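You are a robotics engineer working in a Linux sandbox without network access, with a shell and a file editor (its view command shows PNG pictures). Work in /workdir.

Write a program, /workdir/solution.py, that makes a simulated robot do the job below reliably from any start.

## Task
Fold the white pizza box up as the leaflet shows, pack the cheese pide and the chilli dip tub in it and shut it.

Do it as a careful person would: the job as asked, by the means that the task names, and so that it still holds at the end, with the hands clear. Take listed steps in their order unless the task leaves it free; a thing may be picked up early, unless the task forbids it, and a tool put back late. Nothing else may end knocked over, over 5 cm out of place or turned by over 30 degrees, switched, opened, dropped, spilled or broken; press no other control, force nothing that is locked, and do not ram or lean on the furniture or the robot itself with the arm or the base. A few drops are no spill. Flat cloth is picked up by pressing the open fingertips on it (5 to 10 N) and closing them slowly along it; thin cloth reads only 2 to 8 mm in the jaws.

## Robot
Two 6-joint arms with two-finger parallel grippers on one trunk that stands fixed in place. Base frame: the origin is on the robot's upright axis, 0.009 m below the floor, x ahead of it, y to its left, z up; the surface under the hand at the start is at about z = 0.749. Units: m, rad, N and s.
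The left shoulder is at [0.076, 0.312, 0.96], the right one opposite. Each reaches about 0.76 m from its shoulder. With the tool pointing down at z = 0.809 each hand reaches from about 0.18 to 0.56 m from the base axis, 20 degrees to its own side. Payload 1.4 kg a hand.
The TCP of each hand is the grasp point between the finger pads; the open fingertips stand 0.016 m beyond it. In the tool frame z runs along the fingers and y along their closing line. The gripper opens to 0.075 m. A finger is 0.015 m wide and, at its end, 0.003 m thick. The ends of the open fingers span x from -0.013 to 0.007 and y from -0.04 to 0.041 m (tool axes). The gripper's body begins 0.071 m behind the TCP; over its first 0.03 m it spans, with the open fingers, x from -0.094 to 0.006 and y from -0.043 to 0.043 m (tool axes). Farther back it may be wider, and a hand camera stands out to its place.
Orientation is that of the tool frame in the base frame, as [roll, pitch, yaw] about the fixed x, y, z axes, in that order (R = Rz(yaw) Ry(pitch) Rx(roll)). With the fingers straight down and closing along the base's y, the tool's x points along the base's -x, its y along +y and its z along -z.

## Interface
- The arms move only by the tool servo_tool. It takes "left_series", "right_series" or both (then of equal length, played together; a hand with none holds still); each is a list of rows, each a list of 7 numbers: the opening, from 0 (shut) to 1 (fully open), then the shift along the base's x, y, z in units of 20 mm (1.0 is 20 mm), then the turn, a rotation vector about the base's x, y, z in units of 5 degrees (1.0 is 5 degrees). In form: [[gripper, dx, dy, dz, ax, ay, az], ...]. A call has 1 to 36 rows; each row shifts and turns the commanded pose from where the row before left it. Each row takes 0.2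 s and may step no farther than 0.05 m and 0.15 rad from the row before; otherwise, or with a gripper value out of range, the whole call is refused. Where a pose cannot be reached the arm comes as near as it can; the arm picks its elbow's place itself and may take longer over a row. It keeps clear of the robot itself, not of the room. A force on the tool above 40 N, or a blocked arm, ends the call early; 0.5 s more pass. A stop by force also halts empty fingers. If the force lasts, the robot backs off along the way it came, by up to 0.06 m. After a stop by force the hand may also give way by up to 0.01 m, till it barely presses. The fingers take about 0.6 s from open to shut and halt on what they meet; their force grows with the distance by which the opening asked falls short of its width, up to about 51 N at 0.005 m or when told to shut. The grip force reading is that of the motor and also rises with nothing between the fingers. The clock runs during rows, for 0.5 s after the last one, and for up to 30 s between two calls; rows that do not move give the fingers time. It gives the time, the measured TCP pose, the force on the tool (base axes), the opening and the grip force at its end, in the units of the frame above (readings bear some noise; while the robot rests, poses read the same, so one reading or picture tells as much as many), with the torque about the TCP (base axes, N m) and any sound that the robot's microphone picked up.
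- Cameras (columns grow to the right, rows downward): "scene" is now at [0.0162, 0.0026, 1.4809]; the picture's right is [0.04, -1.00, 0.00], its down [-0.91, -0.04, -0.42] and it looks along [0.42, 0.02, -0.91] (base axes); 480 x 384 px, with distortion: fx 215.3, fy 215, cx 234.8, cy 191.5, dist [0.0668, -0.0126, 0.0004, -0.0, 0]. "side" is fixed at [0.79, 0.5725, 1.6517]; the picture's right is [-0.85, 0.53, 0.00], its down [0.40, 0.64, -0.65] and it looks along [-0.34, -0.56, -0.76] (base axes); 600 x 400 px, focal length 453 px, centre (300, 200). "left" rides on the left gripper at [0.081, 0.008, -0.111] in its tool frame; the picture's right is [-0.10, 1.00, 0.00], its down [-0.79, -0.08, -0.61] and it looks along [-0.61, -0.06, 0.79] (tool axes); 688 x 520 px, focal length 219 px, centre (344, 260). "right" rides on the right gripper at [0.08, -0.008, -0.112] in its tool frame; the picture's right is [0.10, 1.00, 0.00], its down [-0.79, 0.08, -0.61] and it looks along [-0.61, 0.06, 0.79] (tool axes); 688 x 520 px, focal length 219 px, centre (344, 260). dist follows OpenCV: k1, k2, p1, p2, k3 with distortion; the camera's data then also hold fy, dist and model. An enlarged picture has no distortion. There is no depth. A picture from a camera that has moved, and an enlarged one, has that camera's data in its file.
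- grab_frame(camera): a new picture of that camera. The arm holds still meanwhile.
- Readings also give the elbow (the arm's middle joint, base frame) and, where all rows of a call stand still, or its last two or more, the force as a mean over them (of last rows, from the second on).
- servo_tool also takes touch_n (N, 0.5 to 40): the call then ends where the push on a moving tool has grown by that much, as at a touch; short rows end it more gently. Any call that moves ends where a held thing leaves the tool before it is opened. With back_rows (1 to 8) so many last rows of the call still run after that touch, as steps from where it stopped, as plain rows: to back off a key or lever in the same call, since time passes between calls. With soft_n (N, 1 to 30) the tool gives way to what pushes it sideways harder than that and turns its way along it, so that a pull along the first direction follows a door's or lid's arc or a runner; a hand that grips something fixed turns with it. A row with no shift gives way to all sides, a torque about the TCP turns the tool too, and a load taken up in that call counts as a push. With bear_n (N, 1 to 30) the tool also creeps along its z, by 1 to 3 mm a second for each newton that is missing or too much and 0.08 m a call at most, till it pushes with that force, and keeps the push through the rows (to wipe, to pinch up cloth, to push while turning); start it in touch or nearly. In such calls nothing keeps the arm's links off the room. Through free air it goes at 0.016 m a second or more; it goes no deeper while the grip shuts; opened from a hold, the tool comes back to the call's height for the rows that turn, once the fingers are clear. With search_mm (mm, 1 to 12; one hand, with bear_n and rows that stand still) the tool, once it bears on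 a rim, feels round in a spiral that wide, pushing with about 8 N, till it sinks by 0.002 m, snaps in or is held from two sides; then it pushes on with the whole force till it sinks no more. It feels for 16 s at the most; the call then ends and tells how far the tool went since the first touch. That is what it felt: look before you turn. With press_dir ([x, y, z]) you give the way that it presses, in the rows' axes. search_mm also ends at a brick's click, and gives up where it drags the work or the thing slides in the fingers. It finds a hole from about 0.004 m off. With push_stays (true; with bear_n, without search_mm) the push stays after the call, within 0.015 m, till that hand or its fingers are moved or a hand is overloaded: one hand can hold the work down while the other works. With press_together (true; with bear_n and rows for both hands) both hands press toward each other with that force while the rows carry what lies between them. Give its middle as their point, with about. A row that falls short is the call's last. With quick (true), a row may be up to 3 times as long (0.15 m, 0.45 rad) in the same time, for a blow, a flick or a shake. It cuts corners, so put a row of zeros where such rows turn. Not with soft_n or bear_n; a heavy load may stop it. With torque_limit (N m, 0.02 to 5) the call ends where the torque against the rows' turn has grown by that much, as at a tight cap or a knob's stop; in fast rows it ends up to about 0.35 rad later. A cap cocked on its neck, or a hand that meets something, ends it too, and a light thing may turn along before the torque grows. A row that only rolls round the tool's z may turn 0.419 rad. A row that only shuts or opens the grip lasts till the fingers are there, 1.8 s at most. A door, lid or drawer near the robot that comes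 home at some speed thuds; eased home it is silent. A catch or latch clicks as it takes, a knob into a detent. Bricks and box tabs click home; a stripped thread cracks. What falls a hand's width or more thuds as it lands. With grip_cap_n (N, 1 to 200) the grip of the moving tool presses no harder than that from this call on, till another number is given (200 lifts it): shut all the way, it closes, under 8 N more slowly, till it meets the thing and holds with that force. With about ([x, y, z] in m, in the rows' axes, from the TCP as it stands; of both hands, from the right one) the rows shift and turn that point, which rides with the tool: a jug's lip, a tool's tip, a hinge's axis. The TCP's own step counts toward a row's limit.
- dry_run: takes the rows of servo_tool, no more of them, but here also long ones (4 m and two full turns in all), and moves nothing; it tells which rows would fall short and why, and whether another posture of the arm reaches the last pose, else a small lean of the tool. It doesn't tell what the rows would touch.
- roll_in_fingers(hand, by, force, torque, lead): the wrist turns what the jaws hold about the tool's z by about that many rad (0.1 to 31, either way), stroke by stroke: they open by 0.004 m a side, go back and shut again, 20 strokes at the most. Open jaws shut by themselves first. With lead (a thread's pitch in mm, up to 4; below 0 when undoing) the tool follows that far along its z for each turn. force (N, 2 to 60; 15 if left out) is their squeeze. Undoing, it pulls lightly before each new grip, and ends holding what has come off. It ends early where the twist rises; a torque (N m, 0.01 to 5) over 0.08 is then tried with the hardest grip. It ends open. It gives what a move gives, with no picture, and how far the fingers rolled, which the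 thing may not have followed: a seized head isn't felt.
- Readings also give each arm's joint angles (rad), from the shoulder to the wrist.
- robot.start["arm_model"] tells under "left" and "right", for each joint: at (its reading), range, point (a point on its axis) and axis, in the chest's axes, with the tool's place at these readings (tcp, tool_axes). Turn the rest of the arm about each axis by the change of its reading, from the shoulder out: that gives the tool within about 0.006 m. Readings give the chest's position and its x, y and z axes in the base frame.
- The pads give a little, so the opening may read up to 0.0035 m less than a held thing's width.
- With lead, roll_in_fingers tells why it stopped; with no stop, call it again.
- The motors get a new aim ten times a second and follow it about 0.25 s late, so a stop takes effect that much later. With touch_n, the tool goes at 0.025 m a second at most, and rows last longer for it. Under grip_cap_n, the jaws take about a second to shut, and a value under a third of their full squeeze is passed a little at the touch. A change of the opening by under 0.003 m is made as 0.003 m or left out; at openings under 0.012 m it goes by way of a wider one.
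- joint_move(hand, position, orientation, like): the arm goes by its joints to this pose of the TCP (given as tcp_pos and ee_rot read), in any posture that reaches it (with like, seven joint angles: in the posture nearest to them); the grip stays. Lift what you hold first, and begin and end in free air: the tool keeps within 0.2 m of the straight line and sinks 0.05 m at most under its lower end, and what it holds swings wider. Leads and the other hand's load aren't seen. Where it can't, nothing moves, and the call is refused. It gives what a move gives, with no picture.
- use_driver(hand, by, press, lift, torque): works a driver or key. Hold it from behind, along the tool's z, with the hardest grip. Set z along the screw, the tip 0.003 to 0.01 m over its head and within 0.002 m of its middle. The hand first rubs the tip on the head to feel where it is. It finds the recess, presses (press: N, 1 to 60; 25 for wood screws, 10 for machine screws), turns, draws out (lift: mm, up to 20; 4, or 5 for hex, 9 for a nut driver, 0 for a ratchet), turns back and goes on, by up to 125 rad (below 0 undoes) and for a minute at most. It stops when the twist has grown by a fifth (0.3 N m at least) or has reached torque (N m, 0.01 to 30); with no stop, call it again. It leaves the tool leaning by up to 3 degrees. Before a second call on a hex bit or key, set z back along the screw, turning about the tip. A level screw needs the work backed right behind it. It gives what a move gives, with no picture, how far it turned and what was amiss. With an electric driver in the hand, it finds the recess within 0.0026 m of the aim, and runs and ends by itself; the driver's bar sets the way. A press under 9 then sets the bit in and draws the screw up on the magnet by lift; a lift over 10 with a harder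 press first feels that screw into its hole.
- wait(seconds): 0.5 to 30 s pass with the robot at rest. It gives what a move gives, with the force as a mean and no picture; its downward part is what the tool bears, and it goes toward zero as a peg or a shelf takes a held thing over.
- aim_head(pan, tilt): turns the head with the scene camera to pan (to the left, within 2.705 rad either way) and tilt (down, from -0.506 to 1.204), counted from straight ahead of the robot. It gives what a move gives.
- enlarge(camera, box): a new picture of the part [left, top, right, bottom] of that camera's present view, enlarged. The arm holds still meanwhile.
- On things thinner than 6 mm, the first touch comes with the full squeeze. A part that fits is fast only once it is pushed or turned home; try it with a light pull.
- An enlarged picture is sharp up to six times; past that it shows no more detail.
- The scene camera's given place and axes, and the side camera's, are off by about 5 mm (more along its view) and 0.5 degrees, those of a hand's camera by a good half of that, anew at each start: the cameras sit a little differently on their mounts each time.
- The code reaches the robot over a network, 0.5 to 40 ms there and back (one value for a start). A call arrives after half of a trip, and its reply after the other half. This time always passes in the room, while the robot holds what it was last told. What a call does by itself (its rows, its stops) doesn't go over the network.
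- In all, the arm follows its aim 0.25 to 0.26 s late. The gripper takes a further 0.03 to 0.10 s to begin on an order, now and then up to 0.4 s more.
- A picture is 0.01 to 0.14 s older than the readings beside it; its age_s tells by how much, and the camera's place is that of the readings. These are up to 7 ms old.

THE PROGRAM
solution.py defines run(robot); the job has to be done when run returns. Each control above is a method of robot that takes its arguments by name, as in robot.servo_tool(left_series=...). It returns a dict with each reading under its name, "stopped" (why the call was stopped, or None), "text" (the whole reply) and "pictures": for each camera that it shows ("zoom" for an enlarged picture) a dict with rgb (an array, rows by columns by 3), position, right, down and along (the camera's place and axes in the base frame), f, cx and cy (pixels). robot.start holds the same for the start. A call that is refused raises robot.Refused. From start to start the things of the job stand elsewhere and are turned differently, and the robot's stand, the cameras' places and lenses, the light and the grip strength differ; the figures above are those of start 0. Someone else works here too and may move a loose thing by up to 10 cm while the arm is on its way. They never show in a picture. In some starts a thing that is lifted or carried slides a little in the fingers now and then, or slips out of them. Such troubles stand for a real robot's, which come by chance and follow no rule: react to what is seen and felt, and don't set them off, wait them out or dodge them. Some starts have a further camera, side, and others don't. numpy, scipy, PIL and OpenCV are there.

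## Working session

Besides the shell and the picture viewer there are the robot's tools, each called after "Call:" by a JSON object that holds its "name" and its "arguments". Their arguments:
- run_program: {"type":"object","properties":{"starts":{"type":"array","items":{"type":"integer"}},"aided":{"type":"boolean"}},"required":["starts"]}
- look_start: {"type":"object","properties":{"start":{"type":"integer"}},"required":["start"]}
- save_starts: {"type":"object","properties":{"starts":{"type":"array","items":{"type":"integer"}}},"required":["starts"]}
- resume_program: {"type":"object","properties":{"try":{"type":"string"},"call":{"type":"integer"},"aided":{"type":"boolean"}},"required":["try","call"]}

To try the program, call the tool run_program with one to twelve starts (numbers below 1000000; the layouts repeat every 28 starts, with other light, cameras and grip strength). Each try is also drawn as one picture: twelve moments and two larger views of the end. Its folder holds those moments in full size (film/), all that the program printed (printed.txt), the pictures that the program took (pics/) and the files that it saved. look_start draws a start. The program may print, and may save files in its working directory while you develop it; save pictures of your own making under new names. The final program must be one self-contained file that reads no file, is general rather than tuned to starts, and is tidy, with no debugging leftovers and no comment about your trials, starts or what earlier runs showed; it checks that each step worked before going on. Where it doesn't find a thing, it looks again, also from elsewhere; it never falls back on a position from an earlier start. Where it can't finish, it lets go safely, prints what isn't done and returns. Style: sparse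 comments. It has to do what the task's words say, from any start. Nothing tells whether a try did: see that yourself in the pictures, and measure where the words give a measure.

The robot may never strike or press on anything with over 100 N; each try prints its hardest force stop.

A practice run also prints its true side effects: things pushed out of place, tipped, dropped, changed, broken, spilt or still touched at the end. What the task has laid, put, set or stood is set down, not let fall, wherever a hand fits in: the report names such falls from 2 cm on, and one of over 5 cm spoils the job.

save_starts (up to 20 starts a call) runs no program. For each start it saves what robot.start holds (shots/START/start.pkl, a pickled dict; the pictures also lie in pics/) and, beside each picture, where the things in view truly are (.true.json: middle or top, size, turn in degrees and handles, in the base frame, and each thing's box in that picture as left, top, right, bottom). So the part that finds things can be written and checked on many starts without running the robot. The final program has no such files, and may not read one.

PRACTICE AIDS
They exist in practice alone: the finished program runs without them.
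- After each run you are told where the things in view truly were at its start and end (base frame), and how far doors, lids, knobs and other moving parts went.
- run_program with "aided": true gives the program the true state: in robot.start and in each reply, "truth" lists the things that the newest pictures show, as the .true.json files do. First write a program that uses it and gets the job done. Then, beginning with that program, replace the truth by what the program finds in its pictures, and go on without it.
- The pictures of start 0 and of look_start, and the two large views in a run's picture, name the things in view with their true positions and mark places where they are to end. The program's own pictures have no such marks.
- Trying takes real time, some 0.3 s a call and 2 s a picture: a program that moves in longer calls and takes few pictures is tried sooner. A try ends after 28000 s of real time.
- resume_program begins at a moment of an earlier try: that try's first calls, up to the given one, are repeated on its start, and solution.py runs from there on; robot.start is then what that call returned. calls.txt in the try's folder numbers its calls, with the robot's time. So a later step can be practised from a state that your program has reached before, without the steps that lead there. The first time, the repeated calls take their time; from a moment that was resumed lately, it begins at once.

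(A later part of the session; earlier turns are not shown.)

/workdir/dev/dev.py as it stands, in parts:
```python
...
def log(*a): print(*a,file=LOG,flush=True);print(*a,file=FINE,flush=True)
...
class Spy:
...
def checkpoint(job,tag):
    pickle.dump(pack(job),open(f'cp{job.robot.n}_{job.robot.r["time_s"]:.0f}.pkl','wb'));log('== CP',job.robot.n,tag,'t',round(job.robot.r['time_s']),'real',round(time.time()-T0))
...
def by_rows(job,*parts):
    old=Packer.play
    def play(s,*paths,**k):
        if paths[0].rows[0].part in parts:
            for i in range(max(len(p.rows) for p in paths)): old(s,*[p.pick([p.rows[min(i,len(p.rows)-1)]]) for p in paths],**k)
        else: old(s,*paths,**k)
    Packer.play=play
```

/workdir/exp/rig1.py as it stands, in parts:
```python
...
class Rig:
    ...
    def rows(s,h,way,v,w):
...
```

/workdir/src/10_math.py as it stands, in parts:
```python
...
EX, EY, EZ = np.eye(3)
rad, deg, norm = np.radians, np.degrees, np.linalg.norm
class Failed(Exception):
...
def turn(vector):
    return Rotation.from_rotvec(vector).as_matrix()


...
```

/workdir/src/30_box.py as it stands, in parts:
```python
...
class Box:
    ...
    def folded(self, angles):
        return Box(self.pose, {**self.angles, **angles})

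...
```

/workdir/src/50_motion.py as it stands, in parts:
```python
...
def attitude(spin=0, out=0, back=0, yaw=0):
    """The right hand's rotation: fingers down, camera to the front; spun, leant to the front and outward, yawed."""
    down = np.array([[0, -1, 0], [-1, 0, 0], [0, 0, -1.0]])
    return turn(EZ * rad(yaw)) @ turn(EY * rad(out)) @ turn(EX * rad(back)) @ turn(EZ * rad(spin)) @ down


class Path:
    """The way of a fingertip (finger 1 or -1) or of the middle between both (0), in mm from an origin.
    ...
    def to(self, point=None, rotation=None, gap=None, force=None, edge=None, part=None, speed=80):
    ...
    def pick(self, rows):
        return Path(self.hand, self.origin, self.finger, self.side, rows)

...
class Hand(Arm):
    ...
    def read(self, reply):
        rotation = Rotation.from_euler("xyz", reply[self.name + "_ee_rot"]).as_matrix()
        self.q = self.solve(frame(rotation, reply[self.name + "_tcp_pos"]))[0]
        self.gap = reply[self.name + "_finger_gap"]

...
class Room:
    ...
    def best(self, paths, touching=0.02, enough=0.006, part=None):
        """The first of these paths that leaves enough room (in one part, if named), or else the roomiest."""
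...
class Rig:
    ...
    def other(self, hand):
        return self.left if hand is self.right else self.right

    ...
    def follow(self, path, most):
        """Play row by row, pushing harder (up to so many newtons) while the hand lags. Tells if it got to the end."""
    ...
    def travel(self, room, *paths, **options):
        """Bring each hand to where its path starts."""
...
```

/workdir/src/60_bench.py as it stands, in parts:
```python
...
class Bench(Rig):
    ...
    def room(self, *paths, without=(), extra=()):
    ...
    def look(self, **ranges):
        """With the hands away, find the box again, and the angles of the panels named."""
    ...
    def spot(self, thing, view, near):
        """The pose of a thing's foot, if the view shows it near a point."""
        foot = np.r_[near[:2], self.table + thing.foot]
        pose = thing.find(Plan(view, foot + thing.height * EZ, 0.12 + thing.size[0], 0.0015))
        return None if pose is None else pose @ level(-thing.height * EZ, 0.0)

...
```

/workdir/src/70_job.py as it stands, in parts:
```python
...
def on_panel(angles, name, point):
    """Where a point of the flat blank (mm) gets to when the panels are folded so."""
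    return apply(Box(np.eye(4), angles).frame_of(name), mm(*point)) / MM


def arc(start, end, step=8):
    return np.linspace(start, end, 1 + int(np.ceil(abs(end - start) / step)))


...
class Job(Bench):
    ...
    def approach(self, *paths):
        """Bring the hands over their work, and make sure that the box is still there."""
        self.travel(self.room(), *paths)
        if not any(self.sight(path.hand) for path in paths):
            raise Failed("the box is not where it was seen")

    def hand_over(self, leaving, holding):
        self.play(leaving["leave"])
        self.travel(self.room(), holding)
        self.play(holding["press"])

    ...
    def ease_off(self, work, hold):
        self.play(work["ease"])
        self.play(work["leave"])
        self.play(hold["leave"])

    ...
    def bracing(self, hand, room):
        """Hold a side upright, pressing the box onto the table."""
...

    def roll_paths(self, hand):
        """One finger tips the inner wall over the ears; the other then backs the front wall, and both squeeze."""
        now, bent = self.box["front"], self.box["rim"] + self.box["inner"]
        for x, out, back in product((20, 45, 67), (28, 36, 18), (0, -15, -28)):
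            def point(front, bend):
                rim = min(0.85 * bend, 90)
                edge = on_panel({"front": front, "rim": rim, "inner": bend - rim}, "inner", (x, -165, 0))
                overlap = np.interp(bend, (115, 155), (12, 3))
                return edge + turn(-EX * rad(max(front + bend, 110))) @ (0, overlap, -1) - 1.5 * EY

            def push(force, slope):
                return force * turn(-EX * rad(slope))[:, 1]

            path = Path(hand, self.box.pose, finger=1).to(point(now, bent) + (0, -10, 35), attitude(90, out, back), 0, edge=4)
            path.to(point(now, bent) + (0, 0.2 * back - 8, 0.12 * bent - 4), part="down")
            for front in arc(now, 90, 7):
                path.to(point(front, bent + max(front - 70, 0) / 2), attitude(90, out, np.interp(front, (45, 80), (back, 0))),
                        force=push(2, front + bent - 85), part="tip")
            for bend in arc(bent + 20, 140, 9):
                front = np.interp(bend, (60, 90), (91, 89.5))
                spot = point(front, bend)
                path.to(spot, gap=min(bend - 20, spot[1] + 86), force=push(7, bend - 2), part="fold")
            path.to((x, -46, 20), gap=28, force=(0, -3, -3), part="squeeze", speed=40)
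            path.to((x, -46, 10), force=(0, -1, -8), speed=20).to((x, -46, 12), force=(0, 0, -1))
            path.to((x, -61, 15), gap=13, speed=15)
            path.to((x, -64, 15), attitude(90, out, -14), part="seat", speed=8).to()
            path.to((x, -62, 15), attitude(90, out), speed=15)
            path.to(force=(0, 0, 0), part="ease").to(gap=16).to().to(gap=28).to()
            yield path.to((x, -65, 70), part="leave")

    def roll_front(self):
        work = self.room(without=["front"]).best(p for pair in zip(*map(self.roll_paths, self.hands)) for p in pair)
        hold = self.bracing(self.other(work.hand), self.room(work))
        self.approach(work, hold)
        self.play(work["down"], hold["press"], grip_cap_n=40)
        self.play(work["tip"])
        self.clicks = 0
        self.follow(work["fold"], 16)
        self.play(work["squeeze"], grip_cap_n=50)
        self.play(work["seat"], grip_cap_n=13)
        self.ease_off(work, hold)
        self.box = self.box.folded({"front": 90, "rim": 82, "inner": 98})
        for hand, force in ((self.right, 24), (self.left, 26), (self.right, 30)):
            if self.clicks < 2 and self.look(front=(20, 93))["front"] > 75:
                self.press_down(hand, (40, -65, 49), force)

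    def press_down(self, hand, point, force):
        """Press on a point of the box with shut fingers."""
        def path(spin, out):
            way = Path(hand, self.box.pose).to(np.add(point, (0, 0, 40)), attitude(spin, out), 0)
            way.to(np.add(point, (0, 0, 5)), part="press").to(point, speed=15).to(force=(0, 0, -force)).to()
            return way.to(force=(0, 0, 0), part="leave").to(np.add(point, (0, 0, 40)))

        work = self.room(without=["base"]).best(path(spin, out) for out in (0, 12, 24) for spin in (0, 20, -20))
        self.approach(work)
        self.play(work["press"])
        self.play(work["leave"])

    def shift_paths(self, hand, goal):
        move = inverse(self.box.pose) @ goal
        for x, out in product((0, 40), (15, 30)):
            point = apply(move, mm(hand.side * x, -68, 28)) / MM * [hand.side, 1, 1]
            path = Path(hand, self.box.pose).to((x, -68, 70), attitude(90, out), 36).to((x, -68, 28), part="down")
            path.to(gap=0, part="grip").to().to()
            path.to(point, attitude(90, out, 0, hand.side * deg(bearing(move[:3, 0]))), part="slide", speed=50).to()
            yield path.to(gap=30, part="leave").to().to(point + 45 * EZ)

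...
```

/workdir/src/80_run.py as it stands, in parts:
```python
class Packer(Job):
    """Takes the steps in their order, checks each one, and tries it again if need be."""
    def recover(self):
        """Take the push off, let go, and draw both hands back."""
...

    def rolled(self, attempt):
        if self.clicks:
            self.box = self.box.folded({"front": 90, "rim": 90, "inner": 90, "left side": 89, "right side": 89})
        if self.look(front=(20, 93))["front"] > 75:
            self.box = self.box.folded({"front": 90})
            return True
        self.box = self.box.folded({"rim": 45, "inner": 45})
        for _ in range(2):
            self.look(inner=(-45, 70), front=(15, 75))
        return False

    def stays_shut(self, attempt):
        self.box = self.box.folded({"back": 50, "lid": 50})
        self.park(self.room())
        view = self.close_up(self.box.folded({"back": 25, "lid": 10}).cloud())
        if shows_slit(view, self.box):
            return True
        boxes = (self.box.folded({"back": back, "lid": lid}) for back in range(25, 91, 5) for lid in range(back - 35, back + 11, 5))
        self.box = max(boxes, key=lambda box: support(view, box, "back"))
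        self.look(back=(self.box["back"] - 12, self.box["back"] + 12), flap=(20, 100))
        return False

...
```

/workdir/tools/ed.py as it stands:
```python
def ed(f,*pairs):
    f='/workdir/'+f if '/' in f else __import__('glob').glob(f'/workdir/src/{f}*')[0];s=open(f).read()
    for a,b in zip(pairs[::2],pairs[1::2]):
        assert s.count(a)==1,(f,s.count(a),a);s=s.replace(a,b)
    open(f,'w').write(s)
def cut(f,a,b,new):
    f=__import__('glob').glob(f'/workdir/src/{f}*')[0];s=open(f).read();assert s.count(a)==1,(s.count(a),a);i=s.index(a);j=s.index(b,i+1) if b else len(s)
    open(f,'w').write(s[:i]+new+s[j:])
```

Call:
{"name": "resume_program", "arguments": {"try": "053_start16", "call": 309, "aided": true}}

```text
start 16: the program ran to its end; ended at 887 s after 172 calls; force stops 0; side effects: none; picture: runs/056_start16/film.png
truly, at the start (base frame, m): white pizza box middle [0.383, 0.071, 0.748], turned 105.0 degrees; cheese pide middle [0.424, 0.549, 0.764], turned -39.0 degrees; white pizza box inside top [0.381, 0.071, 0.75], turned 105.0 degrees; chilli dip tub middle [0.374, -0.157, 0.763], turned -125.0 degrees; white pizza box right side middle [0.346, 0.21, 0.748], turned to 0.0 degrees (shut 90.0, open 0.0); white pizza box right back ear middle [0.256, 0.186, 0.748], turned to 0.0 degrees (shut 90.0, open 0.0); white pizza box right front ear middle [0.44, 0.235, 0.748], turned to 0.0 degrees (shut 90.0, open 0.0); white pizza box right lid wing middle [0.169, 0.153, 0.748], turned to 0.0 degrees (shut 90.0, open 0.0); white pizza box back wall middle [0.292, 0.047, 0.748], turned to -0.0 degrees (shut 90.0, open 0.0); white pizza box front wall middle [0.474, 0.095, 0.748], turned to -0.0 degrees (shut 90.0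, open 0.0); white pizza box wall top middle [0.499, 0.102, 0.748], turned to -0.0 degrees (shut 90.0, open 0.0); white pizza box lid middle [0.206, 0.024, 0.748], turned to -0.0 degrees (shut 90.0, open 0.0); white pizza box inner wall middle [0.524, 0.108, 0.748], turned to -0.0 degrees (shut 90.0, open 0.0); white pizza box left lid wing middle [0.238, -0.106, 0.748], turned to 0.0 degrees (shut 90.0, open 0.0); white pizza box left back ear middle [0.329, -0.092, 0.748], turned to 0.0 degrees (shut 90.0, open 0.0); white pizza box lid flap middle [0.124, 0.002, 0.748], turned to -0.0 degrees (shut 90.0, open 0.0)
truly, at the end (base frame, m): white pizza box middle [0.377, -0.003, 0.748], turned -96.0 degrees; cheese pide middle [0.424, 0.549, 0.764], turned -39.0 degrees; white pizza box inside top [0.379, -0.003, 0.75], turned -96.0 degrees; chilli dip tub middle [0.37, -0.323, 0.763], turned -154.0 degrees; pide board middle [0.424, 0.549, 0.75], turned -127.0 degrees
truly, parts that move: white pizza box right side turns from 90 (shut) to 0 (open) degrees: 0 at the start, 0 to 147.2 on the way, 88.1 at the end; white pizza box right back ear turns from 90 (shut) to 0 (open) degrees: 0 at the start, -30.6 to 154 on the way, 91.3 at the end; white pizza box right front ear turns from 90 (shut) to 0 (open) degrees: 0 at the start, -30.6 to 157.9 on the way, 89.6 at the end; white pizza box right lid wing turns from 90 (shut) to 0 (open) degrees: 0 at the start, 0 to 1 on the way, 0.9 at the end; white pizza box back wall turns from 90 (shut) to 0 (open) degrees: -0 at the start, -0.9 to 2.4 on the way, 0 at the end; white pizza box front wall turns from 90 (shut) to 0 (open) degrees: -0 at the start, -0 to 91.5 on the way, 12.9 at the end; white pizza box wall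 top turns from 90 (shut) to 0 (open) degrees: -0 at the start, -0.1 to 93.4 on the way, 41.1 at the end; white pizza box lid turns from 90 (shut) to 0 (open) degrees: -0 at the start, -0.2 to 0.2 on the way, -0 at the end
```

```bash
cd /workdir && cat runs/$(ls runs | tail -1)/log.txt | cut -c1-130 | head -60
```

```text
resume /workdir/runs/053_start16/cp309_671.pkl
    plan left 17 #2
    plan right 6 #0
    sight left 201 199 1.7
     l.down (20 -165 40) e(0 3 3) F(-1 0 -3) r.press (121 8 5) e(0 0 2) F(0 0 -21) g2  RS=90
     l.tip (20 -70 85) e(0 1 1) F(0 2 -1)  front=89 rim=6 inner=5
     l.fold (12 -40 43) e(-8 2 22) F(2 -6 -14) g50  front=82 rim=89 inner=24 RF=89 LS=90 LF=89 box+[ 4 -1  0 -1  0]
     l.squeeze (21 -53 14) e(1 8 -1) F(1 -2 2) g16  front=90 rim=75 inner=93 box+[-2  0  0  1  0]
     l.seat (22 -53 14) e(2 8 -1) F(1 -2 2) g16 
     l.seat (22 -53 14) e(2 8 -1) F(0 -2 1) g16 
     l.seat (22 -53 14) e(2 8 -1) F(0 -2 2) g16 
     l.seat (22 -53 14) e(2 8 -1) F(0 -2 1) g16 
     l.seat (22 -53 14) e(2 9 -1) F(0 -2 1) g16  rim=73 inner=96
     l.seat (22 -53 14) e(2 9 -1) F(0 -2 1) g16  LF=91
     l.seat (22 -53 14) e(2 9 -1) F(0 -2 1) g16  RF=91
     l.seat (22 -53 14) e(2 10 -1) F(0 -2 1) g16 
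     l.seat (23 -53 14) e(3 10 -1) F(0 -2 0) g16  rim=71 inner=100
     l.seat (22 -54 14) e(2 9 -1) F(0 -2 0) g16 
     l.seat (23 -54 14) e(3 9 -1) F(-1 -2 0) g16 
     l.seat (23 -53 14) e(3 10 -1) F(-1 -1 0) g17  inner=102 box+[ 2  1  1 -1  0]
     l.seat (23 -53 14) e(3 10 -1) F(-1 -1 0) g17 
     l.seat (23 -54 14) e(3 9 -1) F(-1 -1 0) g17  rim=69 inner=105
     l.seat (24 -54 14) e(4 9 -1) F(-1 -1 -1) g17 
     l.seat (24 -56 14) e(4 8 -1) F(-1 -1 0) g16  inner=108
     l.seat (24 -56 14) e(4 8 -1) F(-1 -1 0) g16 
     l.seat (23 -58 14) e(3 6 -1) F(-1 -1 -1) g15 
     l.seat (22 -58 14) e(2 6 -1) F(0 -1 -1) 
   !! 358 stopped in row 1 (left hand): the held thing left the tool; the commanded pose is now the measured one
   !! 359 stopped in row 1 (left hand): the held thing left the tool; the commanded pose is now the measured one
     l.seat (22 -56 15) e(2 7 0) F(0 -1 -1)  box+[ 2 -1 -1 -1  0]
     l.seat (22 -56 15) e(2 8 0) F(-1 -1 -1) 
     l.seat (22 -56 15) e(2 7 0) F(-1 -1 -1) g12 
     l.seat (22 -56 15) e(2 7 0) F(0 -1 -1) g12 
     l.seat (22 -56 15) e(2 7 0) F(0 -1 -1) g11 
     l.seat (21 -55 14) e(1 7 -1) F(0 -1 1) g11 
     l.seat (21 -54 14) e(1 8 -1) F(1 -2 1)  inner=104
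     l.ease (19 -45 17) e(-1 17 2) F(0 -2 2)  inner=90
     l.leave (25 -66 64) e(5 -1 -6) F(1 -1 3)  front=53 rim=52 inner=64 LS=86 LF=87 box+[-2  0  0  1  0]
     r.leave (123 6 65) e(0 -2 -5) F(0 0 3)  RS=88
   look 371 304/427 [383.  -3.] -97 [5. 1.] front=54/53? rim=82/52? inner=98/64? RS=85/88? RF=95/90? RB=91/91? LS=80/86? LF=93/87?
   look 372 309/427 [383.  -3.] -97 [5. 1.] front=54/53? rim=82/52? inner=98/64? RS=85/88? RF=95/90? RB=91/91? LS=80/86? LF=93/87?
   look 373 310/427 [383.  -3.] -97 [5. 1.] front=54/53? rim=82/52? inner=98/64? RS=85/88? RF=95/90? RB=91/91? LS=80/86? LF=93/87?
   look 374 307/427 [383.  -3.] -97 [5. 1.] front=54/53? rim=82/52? inner=98/64? RS=85/88? RF=95/90? RB=91/91? LS=80/86? LF=93/87?
   look 375 369/513 [383.  -3.] -97 [5. 1.] front=51/53? rim=45/52? inner=-32/64? RS=85/88? RF=95/90? RB=91/91? LS=80/86? LF=93/87
   look 376 366/513 [383.  -3.] -97 [5. 1.] front=51/53? rim=45/52? inner=-32/64? RS=85/88? RF=95/90? RB=91/91? LS=80/86? LF=93/87
AGAIN roll the front wall over the ears
    plan left 25 #0
    plan right 6 #0
    sight left 135 141 10.6
     l.down (19 -137 67) e(-1 -1 1) F(0 0 -1) r.press (119 12 5) e(-2 4 2) F(0 0 -21) g2 
     l.tip (19 -49 82) e(-1 12 1) F(0 0 0) 
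     l.fold (21 -61 23) e(1 -20 1) F(-1 4 -5)  front=15 rim=66 inner=75
     l.squeeze (20 -86 21) e(0 -25 6) F(-3 5 -10) g15  front=-0 rim=63 inner=83 LF=90
     l.seat (22 -85 21) e(2 -24 6) F(-2 5 -10) g15 
     l.seat (21 -84 21) e(1 -23 6) F(-2 5 -10) g15 
     l.seat (22 -84 20) e(2 -22 5) F(-2 4 -9) g15 
     l.seat (22 -84 20) e(2 -22 5) F(-2 4 -8) g15  rim=65
     l.seat (22 -84 19) e(2 -22 4) F(-2 4 -8) g15 
     l.seat (21 -84 19) e(1 -22 4) F(-1 4 -7) g15 
     l.seat (21 -83 19) e(1 -21 4) F(-2 4 -7) g14 
```

```bash
cd /workdir && python3 - <<'E'
exec(open('tools/ed.py').read())
cut('70','                spot = point(front, bend)\n','            path.to(force=(0, 0, 0), part="ease").to(gap=16)','''                spot, behind = point(front, bend), np.interp(bend, (100, 118), (86, 75))
                path.to(spot, attitude(90, out, np.interp(bend, (60, 95), (0, 9))), min(bend - 20, spot[1] + behind),
                        push(7, bend - 2), part="fold")
            path.to((x, -46, 20), attitude(90, out), 28, (0, -3, -3), part="squeeze", speed=40)
            path.to((x, -46, 10), force=(0, -1, -8), speed=20).to((x, -46, 12), force=(0, 0, -1))
            path.to((x, -62, 15), gap=13, speed=15).to((x, -64, 15), gap=0).to().to()
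            path.to((x, -64, 10), force=(0, 0, -8), part="seat")
''')
cut('70','    def roll_front','    def shift_paths','''    def roll_front(self):
        work = self.room(without=["front"]).best(p for pair in zip(*map(self.roll_paths, self.hands)) for p in pair)
        helper = self.other(work.hand)
        hold = self.bracing(helper, self.room(work))
        push = self.pushing(helper, [(x, -65, 49) for x in (55, 70, 85)], 26, self.room(work["seat"], without=["base"]))
        self.approach(work, hold)
        self.play(work["down"], hold["press"], grip_cap_n=40)
        self.play(work["tip"])
        self.clicks = 0
        self.follow(work["fold"], 16)
        self.play(work["squeeze"], grip_cap_n=50)
        self.play(work["seat"], grip_cap_n=8)
        self.box = self.box.folded({"front": 90, "rim": 82, "inner": 98})
        self.hand_over(hold, push, work["seat"])
        self.ease_off(work, push)
        for hand, force in ((self.right, 26), (self.left, 30)):
            if self.clicks < 2 and self.look(front=(20, 93))["front"] > 75:
                self.press_down(hand, (40, -65, 49), force)

    def pushing(self, hand, points, force, room):
        """Press on one of these points of the box with shut fingers."""
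        def path(point, out, spin):
            way = Path(hand, self.box.pose).to(np.add(point, (0, 0, 40)), attitude(spin, out), 0)
            way.to(np.add(point, (0, 0, 5)), part="press").to(point, speed=15).to(force=(0, 0, -force)).to()
            return way.to(force=(0, 0, 0), part="leave").to(np.add(point, (0, 0, 40)))

        return room.best(path(*way) for way in product(points, (0, 12, 24), (0, 20, -20)))

    def press_down(self, hand, point, force):
        work = self.pushing(hand, [point], force, self.room(without=["base"]))
        self.approach(work)
        self.play(work["press"])
        self.play(work["leave"])

''')
ed('70','''    def hand_over(self, leaving, holding):
        self.play(leaving["leave"])
        self.travel(self.room(), holding)''','''    def hand_over(self, leaving, holding, *beside):
        self.play(leaving["leave"])
        self.travel(self.room(*beside), holding)''')
E
tools/build <<'E'
def script(job,resumed):
    by_rows(job,'ease');job.roll_front();job.rolled(0)
E
```

```text
(no output)
```

Call:
{"name": "resume_program", "arguments": {"try": "053_start16", "call": 309, "aided": true}}

```text
start 16: the program ran to its end; ended at 734 s after 44 calls; force stops 0; side effects: none; picture: runs/057_start16/film.png
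truly, at the start (base frame, m): white pizza box middle [0.383, 0.071, 0.748], turned 105.0 degrees; cheese pide middle [0.424, 0.549, 0.764], turned -39.0 degrees; white pizza box inside top [0.381, 0.071, 0.75], turned 105.0 degrees; chilli dip tub middle [0.374, -0.157, 0.763], turned -125.0 degrees; white pizza box right side middle [0.346, 0.21, 0.748], turned to 0.0 degrees (shut 90.0, open 0.0); white pizza box right back ear middle [0.256, 0.186, 0.748], turned to 0.0 degrees (shut 90.0, open 0.0); white pizza box right front ear middle [0.44, 0.235, 0.748], turned to 0.0 degrees (shut 90.0, open 0.0); white pizza box right lid wing middle [0.169, 0.153, 0.748], turned to 0.0 degrees (shut 90.0, open 0.0); white pizza box back wall middle [0.292, 0.047, 0.748], turned to -0.0 degrees (shut 90.0, open 0.0); white pizza box front wall middle [0.474, 0.095, 0.748], turned to -0.0 degrees (shut 90.0, open 0.0); white pizza box wall top middle [0.499, 0.102, 0.748], turned to -0.0 degrees (shut 90.0, open 0.0); white pizza box lid middle [0.206, 0.024, 0.748], turned to -0.0 degrees (shut 90.0, open 0.0); white pizza box inner wall middle [0.524, 0.108, 0.748], turned to -0.0 degrees (shut 90.0, open 0.0); white pizza box left lid wing middle [0.238, -0.106, 0.748], turned to 0.0 degrees (shut 90.0, open 0.0); white pizza box left back ear middle [0.329, -0.092, 0.748], turned to 0.0 degrees (shut 90.0, open 0.0); white pizza box lid flap middle [0.124, 0.002, 0.748], turned to -0.0 degrees (shut 90.0, open 0.0)
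truly, at the end (base frame, m): white pizza box middle [0.375, -0.003, 0.748], turned -96.0 degrees; cheese pide middle [0.424, 0.549, 0.764], turned -39.0 degrees; white pizza box inside top [0.377, -0.003, 0.75], turned -96.0 degrees; chilli dip tub middle [0.37, -0.323, 0.763], turned -154.0 degrees; pide board middle [0.424, 0.549, 0.75], turned -127.0 degrees
truly, parts that move: white pizza box right side turns from 90 (shut) to 0 (open) degrees: 0 at the start, 0 to 90.3 on the way, 89.5 at the end; white pizza box right back ear turns from 90 (shut) to 0 (open) degrees: 0 at the start, 0 to 91.3 on the way, 91.3 at the end; white pizza box right front ear turns from 90 (shut) to 0 (open) degrees: 0 at the start, 0 to 113.7 on the way, 89.6 at the end; white pizza box right lid wing turns from 90 (shut) to 0 (open) degrees: 0 at the start, 0 to 1 on the way, 1 at the end; white pizza box back wall turns from 90 (shut) to 0 (open) degrees: -0 at the start, -0 to -0 on the way, -0 at the end; white pizza box front wall turns from 90 (shut) to 0 (open) degrees: -0 at the start, -0 to 91.5 on the way, 89.3 at the end; white pizza box wall top turns from 90 (shut) to 0 (open) degrees: -0 at the start, -0 to 92.7 on the way, 92.1 at the end; white pizza box lid turns from 90 (shut) to 0 (open) degrees: -0 at the start, -0 to -0 on the way, 0 at the end
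```

```bash
cd /workdir && cat runs/$(ls runs | tail -1)/fine.txt | sed 's/  */ /g'| cut -c1-130 | grep -v '^ [0-6] ' | head -50
```

```text
resume /workdir/runs/053_start16/cp309_671.pkl
 plan left 17 #2
 plan right 6 #0
 plan right 9 #14
 sight left 200 198 1.5
 l.down (21 -165 40) e(1 2 4) F(-1 0 -3) r.press (121 9 5) e(-1 1 2) F(0 0 -21) g2 RS=89
 l.tip (20 -71 85) e(0 0 2) F(0 2 -1) front=87 rim=6 inner=5
 7 l.fold (18 -31 65) e(-2 9 3) F(1 1 -5) front=92 rim=55 inner=14 RF=112 LS=82 LF=99 box+[ 3 -1 0 0 0]
 8 l.fold (16 -29 60) e(-4 8 4) F(1 -1 -5) g47 front=91 rim=62 inner=14 RF=107 LS=84 LF=100 box+[ 3 -1 0 0 0]
 9 l.fold (15 -29 54) e(-5 8 3) F(2 -2 -5) g50 front=91 rim=72 inner=13 RF=97 LS=86 LF=99 box+[ 3 -1 0 0 0]
 9 l.fold (16 -30 54) e(-4 7 3) F(1 -2 -6) g50 front=90 rim=73 inner=12 LS=86 LF=99 box+[ 3 -1 0 0 0]
 9 l.fold (16 -32 53) e(-4 5 1) F(2 -2 -6) g50 rim=78 inner=12 LS=87 LF=96 box+[ 3 -1 0 0 0]
 10 l.fold (15 -37 47) e(-5 0 1) F(2 -2 -7) front=81 rim=92 inner=12 LS=90 LF=90 box+[ 3 -1 0 0 0]
 11 l.fold (14 -38 47) e(-6 -1 6) F(0 -2 -11) front=80 rim=93 inner=13 LS=90 LF=89 box+[ 3 -1 0 0 0]
 11 l.fold (12 -38 47) e(-8 -1 6) F(1 -3 -12) front=80 rim=93 inner=14 LS=90 LF=89 box+[ 3 -1 0 0 0]
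 11 l.fold (12 -40 46) e(-8 -3 5) F(1 -4 -15) front=80 rim=92 inner=16 LS=90 LF=89 box+[ 3 -1 0 0 0]
 11 l.fold (11 -40 45) e(-9 -3 4) F(1 -5 -15) front=80 rim=90 inner=20 LS=90 LF=89 box+[ 3 -1 0 0 0]
 11 l.fold (11 -40 45) e(-9 -3 4) F(1 -5 -15) front=80 rim=90 inner=20 LS=90 LF=89 box+[ 3 -1 0 0 0]
 11 l.fold (11 -40 45) e(-9 -3 4) F(1 -5 -15) front=80 rim=90 inner=21 LS=90 LF=89 box+[ 3 -1 0 0 0]
 11 l.fold (11 -40 45) e(-9 -3 3) F(2 -5 -15) front=80 rim=90 inner=21 LS=90 LF=89 box+[ 3 -1 0 0 0]
 11 l.fold (11 -41 44) e(-9 -4 3) F(2 -5 -14) front=80 rim=89 inner=23 RF=90 LS=90 LF=89 box+[ 3 -1 0 0 0]
 l.fold (11 -41 44) e(-9 1 23) F(2 -5 -14) g46 front=80 rim=89 inner=23 RF=90 LS=90 LF=89 box+[ 3 -1 0 0 0]
 l.squeeze (24 -60 11) e(4 4 -4) F(1 -1 2) g8 front=90 rim=71 inner=109
 l.seat (21 -61 11) e(1 3 1) F(0 0 -8) g8 
 r.leave (124 5 66) e(1 -3 -4) F(0 0 2) 
 r.press (71 -65 51) e(1 0 2) F(0 0 -28) 
 l.ease (23 -61 11) e(3 3 1) F(0 0 -4) g8 
 l.ease (24 -61 10) e(4 3 0) F(-1 0 0) g8 
 !! 346 heard: click, click
 l.ease (22 -60 11) e(2 4 1) F(0 0 0) rim=91 inner=88
 l.ease (22 -60 10) e(2 4 0) F(0 0 0) 
 l.ease (22 -60 10) e(2 4 0) F(0 -1 0) 
 l.ease (22 -60 10) e(2 4 0) F(0 -1 0) 
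 l.leave (24 -63 69) e(4 2 -1) F(0 0 1) box+[-2 1 0 0 0]
 r.leave (73 -66 85) e(3 -1 -4) F(0 0 1) 
 look 353 322/368 [382. -1.] -96 [7. 2.] front=94/89? rim=90/92? inner=90/87? RS=89/90? RF=95/90? RB=91/91? LS=89/90? LF=93/90? LB
```

```bash
cd /workdir && python3 - <<'E'
exec(open('tools/ed.py').read())
ed('70','overlap = np.interp(bend, (115, 155), (12, 3))','overlap = np.interp(bend, (55, 90, 110, 125, 155), (12, 3, 3, 8, 3))')
E
tools/build <<'E'
def script(job,resumed):
    job.roll_front();job.rolled(0)
E
```

```text
(no output)
```

Call:
{"name": "resume_program", "arguments": {"try": "053_start16", "call": 309, "aided": true}}

```text
start 16: the program ran to its end; ended at 731 s after 37 calls; force stops 0; side effects: none; picture: runs/058_start16/film.png
truly, at the start (base frame, m): white pizza box middle [0.383, 0.071, 0.748], turned 105.0 degrees; cheese pide middle [0.424, 0.549, 0.764], turned -39.0 degrees; white pizza box inside top [0.381, 0.071, 0.75], turned 105.0 degrees; chilli dip tub middle [0.374, -0.157, 0.763], turned -125.0 degrees; white pizza box right side middle [0.346, 0.21, 0.748], turned to 0.0 degrees (shut 90.0, open 0.0); white pizza box right back ear middle [0.256, 0.186, 0.748], turned to 0.0 degrees (shut 90.0, open 0.0); white pizza box right front ear middle [0.44, 0.235, 0.748], turned to 0.0 degrees (shut 90.0, open 0.0); white pizza box right lid wing middle [0.169, 0.153, 0.748], turned to 0.0 degrees (shut 90.0, open 0.0); white pizza box back wall middle [0.292, 0.047, 0.748], turned to -0.0 degrees (shut 90.0, open 0.0); white pizza box front wall middle [0.474, 0.095, 0.748], turned to -0.0 degrees (shut 90.0, open 0.0); white pizza box wall top middle [0.499, 0.102, 0.748], turned to -0.0 degrees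 (shut 90.0, open 0.0); white pizza box lid middle [0.206, 0.024, 0.748], turned to -0.0 degrees (shut 90.0, open 0.0); white pizza box inner wall middle [0.524, 0.108, 0.748], turned to -0.0 degrees (shut 90.0, open 0.0); white pizza box left lid wing middle [0.238, -0.106, 0.748], turned to 0.0 degrees (shut 90.0, open 0.0); white pizza box left back ear middle [0.329, -0.092, 0.748], turned to 0.0 degrees (shut 90.0, open 0.0); white pizza box lid flap middle [0.124, 0.002, 0.748], turned to -0.0 degrees (shut 90.0, open 0.0)
truly, at the end (base frame, m): white pizza box middle [0.373, -0.002, 0.748], turned -95.0 degrees; cheese pide middle [0.424, 0.549, 0.764], turned -39.0 degrees; white pizza box inside top [0.375, -0.003, 0.75], turned -95.0 degrees; chilli dip tub middle [0.37, -0.323, 0.763], turned -154.0 degrees; pide board middle [0.424, 0.549, 0.75], turned -127.0 degrees
truly, parts that move: white pizza box right side turns from 90 (shut) to 0 (open) degrees: 0 at the start, 0 to 90.3 on the way, 89.5 at the end; white pizza box right back ear turns from 90 (shut) to 0 (open) degrees: 0 at the start, 0 to 91.3 on the way, 91.3 at the end; white pizza box right front ear turns from 90 (shut) to 0 (open) degrees: 0 at the start, 0 to 113.8 on the way, 89.6 at the end; white pizza box right lid wing turns from 90 (shut) to 0 (open) degrees: 0 at the start, 0 to 1 on the way, 1 at the end; white pizza box back wall turns from 90 (shut) to 0 (open) degrees: -0 at the start, -0 to -0 on the way, -0 at the end; white pizza box front wall turns from 90 (shut) to 0 (open) degrees: -0 at the start, -0 to 91.6 on the way, 89.3 at the end; white pizza box wall top turns from 90 (shut) to 0 (open) degrees: -0 at the start, -0 to 92.4 on the way, 91.7 at the end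; white pizza box lid turns from 90 (shut) to 0 (open) degrees: -0 at the start, -0 to -0 on the way, 0 at the end
```

```bash
cd /workdir && cat runs/$(ls runs | tail -1)/fine.txt | sed 's/  */ /g;s/box+.*//'| cut -c1-110 | grep -Ev '^ ([0-6] |plan|sight)' | head -50
```

```text
resume /workdir/runs/053_start16/cp309_671.pkl
 l.down (21 -166 41) e(1 2 4) F(-1 0 -3) r.press (121 9 5) e(-1 1 2) F(0 0 -21) g2 RS=90
 l.tip (20 -70 86) e(0 1 2) F(0 2 -1) front=88 rim=6 inner=5
 7 l.fold (18 -29 65) e(-2 6 2) F(1 1 -6) front=92 rim=55 inner=14 RF=112 LS=82 LF=99 
 8 l.fold (17 -27 61) e(-3 4 3) F(0 0 -6) front=91 rim=61 inner=14 RF=108 LS=83 LF=100 
 8 l.fold (17 -28 59) e(-3 4 1) F(1 0 -6) front=91 rim=64 inner=14 RF=106 LS=84 LF=100 
 9 l.fold (16 -27 55) e(-4 2 3) F(1 -1 -7) front=91 rim=71 inner=13 RF=99 LS=86 LF=99 
 9 l.fold (16 -28 51) e(-4 0 -1) F(2 -1 -6) rim=77 inner=13 LS=87 LF=98 
 10 l.fold (16 -32 45) e(-4 -4 -1) F(2 -2 -7) front=84 rim=91 inner=13 LS=90 
 11 l.fold (15 -33 44) e(-5 -5 5) F(0 -1 -11) front=83 rim=92 inner=15 LS=90 
 11 l.fold (13 -34 43) e(-7 -5 4) F(0 -2 -11) front=84 rim=91 inner=19 LS=90 
 11 l.fold (12 -34 40) e(-8 -6 1) F(2 -4 -10) front=84 rim=89 inner=27 LS=90 LF=91 
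 12 l.fold (11 -41 32) e(-9 -9 -2) F(3 -6 -8) front=85 rim=82 inner=49 RF=89 LS=90 LF=89 
 13 l.fold (12 -44 30) e(-8 -8 -1) F(2 -6 -7) front=86 rim=81 inner=57 RF=89 LS=90 LF=89
 14 l.fold (13 -49 24) e(-7 -11 -2) F(2 -6 -5) rim=88 inner=61 RF=90 LS=90 LF=90
 15 l.fold (16 -51 21) e(-4 -10 0) F(1 -4 -5) rim=92 inner=60 RF=90 LS=90 LF=90
 l.fold (16 -51 21) e(-4 -10 0) F(1 -4 -5) rim=92 inner=60 RF=90 LS=90 LF=90
 l.squeeze (25 -63 10) e(5 1 -5) F(0 0 1) g9 front=90 rim=70 inner=110 
 l.seat (23 -64 10) e(3 0 0) F(0 0 -9) g9 
 r.leave (124 4 67) e(1 -4 -3) F(0 0 2) rim=72 inner=108
 !! 341 heard: click, click
 r.press (71 -64 50) e(1 1 1) F(0 0 -27) rim=84 inner=96
 l.ease (22 -63 10) e(2 1 0) F(0 0 0) rim=91 inner=88
 l.leave (22 -65 69) e(2 0 -1) F(0 0 1) 
 r.leave (73 -67 86) e(3 -2 -3) F(0 0 0) 
 look 346 325/369 [379. -1.] -95 [6. 1.] front=94/89? rim=90/92? inner=90/87? RS=89/90? RF=95/90? RB=91/91? LS
```

```bash
cd /workdir && python3 - <<'E'
exec(open('tools/ed.py').read())
ed('70','rim = min(0.85 * bend, 90)','rim = min(self.box["rim"] + 0.85 * (bend - bent), 90)',
'(12, 3, 3, 8, 3))','(12, 3, 3, 8, 3)) + min(bent / 8, 9)',
'attitude(90, out, back), 0, edge=4)','attitude(90, out, back), min(bent, 48), edge=4)',
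'force=push(2, front + bent - 85)','force=push(2 + bent / 25, front + bent - 85)',
'''        self.follow(work["fold"], 16)
''','''        self.follow(work["fold"], 16)
        self.box = self.box.folded({"front": 90, "rim": 82, "inner": 98})
''','''        self.box = self.box.folded({"front": 90, "rim": 82, "inner": 98})
        self.hand_over''','''        self.hand_over''')
cut('80','        self.box = self.box.folded({"rim": 45','        return False\n\n    def stays','''        self.box = self.box.folded({"rim": min(self.box["rim"], 53), "inner": min(self.box["inner"], 60)})
        self.look(front=(0, 75))
''')
E
tools/build <<'E'
def script(job,resumed):
    old=Packer.play;ho=Packer.hand_over
    def play(s,*p,**k):
        if p[0].rows[0].part=='squeeze': p=[p[0].pick([r for r in p[0].rows if r.gap>=13])]
        if p[0].rows[0].part=='seat': return
        if p[0].rows[0].part=='ease': p=[p[0].pick(p[0].rows[-2:])]
        if p[0].rows[0].part=='leave' and p[0].rows[0].point[2]>45: return
        old(s,*p,**k)
    Packer.play=play;Packer.hand_over=lambda s,a,*b:old(s,a['leave'])
    job.roll_front();job.rolled(0);Packer.play=old;Packer.hand_over=ho;checkpoint(job,'sprung')
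    job.roll_front();job.rolled(0)
E
```

```text
(no output)
```

Call:
{"name": "resume_program", "arguments": {"try": "053_start16", "call": 309, "aided": true}}

```text
start 16: the program ran to its end; ended at 811 s after 79 calls; force stops 0; side effects: none; picture: runs/059_start16/film.png
truly, at the start (base frame, m): white pizza box middle [0.383, 0.071, 0.748], turned 105.0 degrees; cheese pide middle [0.424, 0.549, 0.764], turned -39.0 degrees; white pizza box inside top [0.381, 0.071, 0.75], turned 105.0 degrees; chilli dip tub middle [0.374, -0.157, 0.763], turned -125.0 degrees; white pizza box right side middle [0.346, 0.21, 0.748], turned to 0.0 degrees (shut 90.0, open 0.0); white pizza box right back ear middle [0.256, 0.186, 0.748], turned to 0.0 degrees (shut 90.0, open 0.0); white pizza box right front ear middle [0.44, 0.235, 0.748], turned to 0.0 degrees (shut 90.0, open 0.0); white pizza box right lid wing middle [0.169, 0.153, 0.748], turned to 0.0 degrees (shut 90.0, open 0.0); white pizza box back wall middle [0.292, 0.047, 0.748], turned to -0.0 degrees (shut 90.0, open 0.0); white pizza box front wall middle [0.474, 0.095, 0.748], turned to -0.0 degrees (shut 90.0, open 0.0); white pizza box wall top middle [0.499, 0.102, 0.748], turned to -0.0 degrees (shut 90.0, open 0.0); white pizza box lid middle [0.206, 0.024, 0.748], turned to -0.0 degrees (shut 90.0, open 0.0); white pizza box inner wall middle [0.524, 0.108, 0.748], turned to -0.0 degrees (shut 90.0, open 0.0); white pizza box left lid wing middle [0.238, -0.106, 0.748], turned to 0.0 degrees (shut 90.0, open 0.0); white pizza box left back ear middle [0.329, -0.092, 0.748], turned to 0.0 degrees (shut 90.0, open 0.0); white pizza box lid flap middle [0.124, 0.002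, 0.748], turned to -0.0 degrees (shut 90.0, open 0.0)
truly, at the end (base frame, m): white pizza box middle [0.445, -0.017, 0.748], turned -106.0 degrees; cheese pide middle [0.424, 0.549, 0.764], turned -39.0 degrees; white pizza box inside top [0.447, -0.017, 0.75], turned -106.0 degrees; chilli dip tub middle [0.37, -0.323, 0.763], turned -154.0 degrees; pide board middle [0.424, 0.549, 0.75], turned -127.0 degrees
truly, parts that move: white pizza box right side turns from 90 (shut) to 0 (open) degrees: 0 at the start, 0 to 90.5 on the way, 88.1 at the end; white pizza box right back ear turns from 90 (shut) to 0 (open) degrees: 0 at the start, 0 to 91.3 on the way, 91.3 at the end; white pizza box right front ear turns from 90 (shut) to 0 (open) degrees: 0 at the start, 0 to 114.1 on the way, 89.2 at the end; white pizza box right lid wing turns from 90 (shut) to 0 (open) degrees: 0 at the start, 0 to 1 on the way, 1 at the end; white pizza box back wall turns from 90 (shut) to 0 (open) degrees: -0 at the start, -0.3 to 0.2 on the way, -0.3 at the end; white pizza box front wall turns from 90 (shut) to 0 (open) degrees: -0 at the start, -0 to 91.6 on the way, 47.2 at the end; white pizza box wall top turns from 90 (shut) to 0 (open) degrees: -0 at the start, -0 to 97 on the way, 55.1 at the end; white pizza box lid turns from 90 (shut) to 0 (open) degrees: -0 at the start, -0.1 to 0.1 on the way, 0.1 at the end
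```

```bash
cd /workdir && cat runs/$(ls runs | tail -1)/log.txt | sed 's/  */ /g;s/box+.*//'| cut -c1-120 | grep -Ev '^ ([0-6] |plan)' | tail -n +4
```

```text
 l.tip (21 -70 84) e(1 1 1) F(0 2 -1) front=89 rim=6 inner=5
 l.fold (18 -50 21) e(-2 -9 0) F(0 -3 -4) rim=96 inner=55 RF=90 LS=90 LF=90
 !! 335 stopped in row 13 (left hand): the held thing left the tool; the commanded pose is now the measured one
 l.squeeze (24 -60 11) e(4 2 -4) F(0 -1 1) rim=70 inner=105
 r.leave (124 6 64) e(1 -2 -6) F(0 0 3) 
 l.ease (21 -62 9) e(1 2 -1) F(0 -1 1) 
 l.leave (22 -65 67) e(2 0 -3) F(0 -1 2) 
 look 341 294/387 [377. -0.] -95 [6. 2.] front=97/89? rim=82/70? inner=98/105? RS=85/90? RF=95/90? RB=91/91? LS=80/88? L
 sight right 191 190 7.1
 r.press (39 -64 53) e(-1 1 4) F(0 0 -27) 
 look 351 300/375 [ 438. -129.] -95 [5. 2.] front=94/89? rim=82/71? inner=98/104? RS=85/90 RF=95/90 RB=91/91? LS=80/88? 
 sight left 226 227 6.3
 l.press (38 -71 47) e(-2 -6 -2) F(1 0 -29) inner=102 
 look 361 303/373 [422. -1.] -99 [6. 2.] front=94/89? rim=82/72? inner=98/102? RS=85/90? RF=95/90? RB=91/91? LS=80/88? L
== CP 361 sprung t 756 real 118
 sight left 128 132 3.8
 l.down (16 -66 50) e(-4 6 14) F(-2 2 -7) r.press (123 11 5) e(1 3 2) F(0 0 -21) g2 
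 l.tip (35 -140 1) e(15 -72 -16) F(0 -1 0) front=53 rim=55 inner=52 LS=84
 l.fold (25 -74 20) e(5 -25 -12) F(0 2 1) g25 front=87 rim=52 LF=93
 l.squeeze (28 -90 8) e(8 -26 -7) F(-1 3 -1) front=79
 l.seat (32 -97 1) e(12 -33 -9) F(-1 2 -8) 
 r.leave (126 8 63) e(3 0 -7) F(0 0 3) front=53 RS=88 
 r.press (71 -61 48) e(1 4 -1) F(0 0 -26) front=50 rim=60 inner=62 RS=90 LS=90
 l.ease (28 -79 4) e(8 -15 -6) F(-1 2 0) 
 l.leave (21 -66 68) e(1 -1 -2) F(0 0 1) 
 r.leave (73 -64 82) e(3 1 -7) F(0 0 2) front=47 rim=55 inner=59 RS=88 LS=84 LF=90
 look 385 295/420 [451. -15.] -106 [6. 2.] front=48/47? rim=82/55? inner=98/59? RS=85/88? RF=95/89? RB=91/91? LS=80/84? 
 look 386 291/420 [450. -15.] -106 [5. 2.] front=48/47? rim=82/55? inner=98/59? RS=85/88? RF=95/89? RB=91/91? LS=80/84? 
 look 387 288/421 [450. -15.] -106 [5. 2.] front=42/47? rim=82/55? inner=98/59? RS=85/88? RF=95/89? RB=91/91? LS=80/84? 
 look 388 304/370 [450. -15.] -106 [5. 2.] front=45/47? rim=53/55? inner=60/59? RS=85/88? RF=95/89? RB=91/91? LS=80/84? 
```

```bash
cd /workdir && cat runs/059*/log.txt | sed 's/  */ /g'| grep -v look | sed -n '10,22p' | cut -c1-160; sed -n '339,362p' runs/059*/calls.txt | tr '\n' ';'; ls runs/059*/pics | grep png | tr '\n' ' '
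```

```text
 l.squeeze (24 -60 11) e(4 2 -4) F(0 -1 1) rim=70 inner=105
 r.leave (124 6 64) e(1 -2 -6) F(0 0 3) 
 l.ease (21 -62 9) e(1 2 -1) F(0 -1 1) box+[-2 1 0 1 0]
 l.leave (22 -65 67) e(2 0 -3) F(0 -1 2) 
 plan right 29 #0
 sight right 191 190 7.1
 r.press (39 -64 53) e(-1 1 4) F(0 0 -27) 
 plan left 35 #3
 sight left 226 227 6.3
 l.press (38 -71 47) e(-2 -6 -2) F(1 0 -29) inner=102 box+[ 61 -129 0 0 0]
== CP 361 sprung t 756 real 118
 plan left 24 #0
 plan right 6 #0
339 714.9 s servo_tool;340 720.1 s servo_tool;341 720.1 s enlarge;342 726.6 s servo_tool;343 727.6 s wait;344 727.6 s grab_frame;345 731.0 s servo_tool;346 735.8 s servo_tool;347 735.8 s enlarge;348 737.2 s grab_frame;349 737.7 s enlarge;350 739.1 s grab_frame;351 739.6 s enlarge;352 746.2 s servo_tool;353 747.2 s wait;354 747.3 s grab_frame;355 750.6 s servo_tool;356 756.2 s servo_tool;357 756.2 s enlarge;358 757.7 s grab_frame;359 758.1 s enlarge;360 759.5 s grab_frame;361 760.0 s enlarge;362 766.5 s servo_tool;359_zoom.png 362_left.png 392_zoom.png 395_right.png 398_zoom.png 399_scene.png 400_zoom.png 401_scene.png 402_zoom.png 405_left.png 408_zoom.png 409_scene.png 410_zoom.png 411_scene.png 412_zoom.png 415_left.png 437_zoom.png 438_zoom.png 439_zoom.png 440_zoom.png 
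```

```bash
cd /workdir && python3 - <<'E'
exec(open('tools/ed.py').read())
cut('70','    def roll_paths','    def pushing','''    def roll_over(self, path, x, out, back):
        """One finger tips the inner wall over the ears while the other opens to back the front wall."""
        now, bent = self.box["front"], self.box["rim"] + self.box["inner"]

        def point(front, bend):
            rim = min(self.box["rim"] + 0.85 * (bend - bent), 90)
            edge = on_panel({"front": front, "rim": rim, "inner": bend - rim}, "inner", (x, -165, 0))
            overlap = np.interp(bend, (55, 90, 110, 125, 155), (12, 3, 3, 8, 3)) + min(bent / 8, 9)
            return edge + turn(-EX * rad(max(front + bend, 110))) @ (0, overlap, -1) - 1.5 * EY

        def push(force, slope):
            return force * turn(-EX * rad(slope))[:, 1]

        path.to(point(now, bent) + (0, -10, 35), attitude(90, out, back), min(bent, 48), edge=4)
        path.to(point(now, bent) + (0, 0.2 * back - 8, 0.12 * bent - 4), part="down")
        for front in arc(now, 90, 7):
            path.to(point(front, bent + max(front - 70, 0) / 2), attitude(90, out, np.interp(front, (45, 80), (back, 0))),
                    force=push(2 + bent / 25, front + bent - 85), part="tip")
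        for bend in arc(bent + 20, 140, 9):
            spot, behind = point(np.interp(bend, (60, 90), (91, 89.5)), bend), np.interp(bend, (100, 118), (86, 75))
            path.to(spot, attitude(90, out, np.interp(bend, (60, 95), (0, 9))), min(bend - 20, spot[1] + behind),
                    push(7, bend - 2), part="fold")

    def roll_paths(self, hand):
        """Roll the inner wall over, unless it is down already, and squeeze it upright."""
        for x, out, back in product((20, 45, 67), (28, 36, 18), (0, -15, -28)):
            path = Path(hand, self.box.pose, finger=1)
            if self.box["front"] < 75:
                self.roll_over(path, x, out, back)
            else:
                path.to((x, -46, 75), attitude(90, out), 38, edge=4).to((x, -46, 35), part="down")
            path.to((x, -46, 20), attitude(90, out), 28, (0, -3, -3), part="squeeze", speed=40)
            path.to((x, -46, 10), force=(0, -1, -8), speed=20).to((x, -46, 12), force=(0, 0, -1))
            path.to((x, -62, 15), gap=13, speed=15).to((x, -64, 15), gap=0).to().to()
            path.to((x, -64, 10), force=(0, 0, -8), part="seat")
            path.to(force=(0, 0, 0), part="ease").to(gap=16).to().to(gap=28).to()
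            yield path.to((x, -65, 70), part="leave")

    def roll_front(self):
        work = self.room(without=["front"]).best(p for pair in zip(*map(self.roll_paths, self.hands)) for p in pair)
        helper = self.other(work.hand)
        hold = self.bracing(helper, self.room(work))
        push = self.pushing(helper, [(x, -65, 49) for x in (55, 70, 85)], 26, self.room(work["seat"], without=["base"]))
        self.approach(work, hold)
        self.play(work["down"], hold["press"], grip_cap_n=40)
        if work["tip"].rows:
            self.play(work["tip"])
            self.follow(work["fold"], 16)
        self.box = self.box.folded({"front": 90, "rim": 90, "inner": 90, "left side": 89, "right side": 89})
        self.play(work["squeeze"], grip_cap_n=50)
        self.play(work["seat"], grip_cap_n=8)
        self.hand_over(hold, push, work["seat"])
        self.ease_off(work, push)
        for hand, force in ((work.hand, 27), (helper, 30)):
            if self.clicks < 2 and self.front_stands():
                self.press_down(hand, (40, -65, 49), force)

    def front_stands(self):
        standing = self.look(front=(20, 93))["front"] > 75
        self.box = self.box.folded({"front": 90} if standing else {n: min(self.box[n], 56) for n in ("rim", "inner")})
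        return standing

''')
cut('80','    def rolled','    def stays_shut','''    def rolled(self, attempt):
        if self.front_stands():
            return self.clicks or attempt == 2
        self.look(front=(0, 75))

''')
E
tools/build <<'E'
def script(job,resumed):
    old=Packer.play
    def play(s,*p,**k):
        if p[0].rows[0].part=='squeeze':
            P=p[0].pick([r for r in p[0].rows if r.gap>=16]);old(s,P.to((20,-40,15),gap=50).to((20,-40,70)));raise Failed('test')
        old(s,*p,**k)
    Packer.play=play
    try: job.roll_front()
    except Failed: job.recover()
    log(job.rolled(0));Packer.play=old;checkpoint(job,'sprung')
    job.roll_front();log(job.rolled(0))
    job.roll_front();log(job.rolled(0))
E
```

```text
(no output)
```

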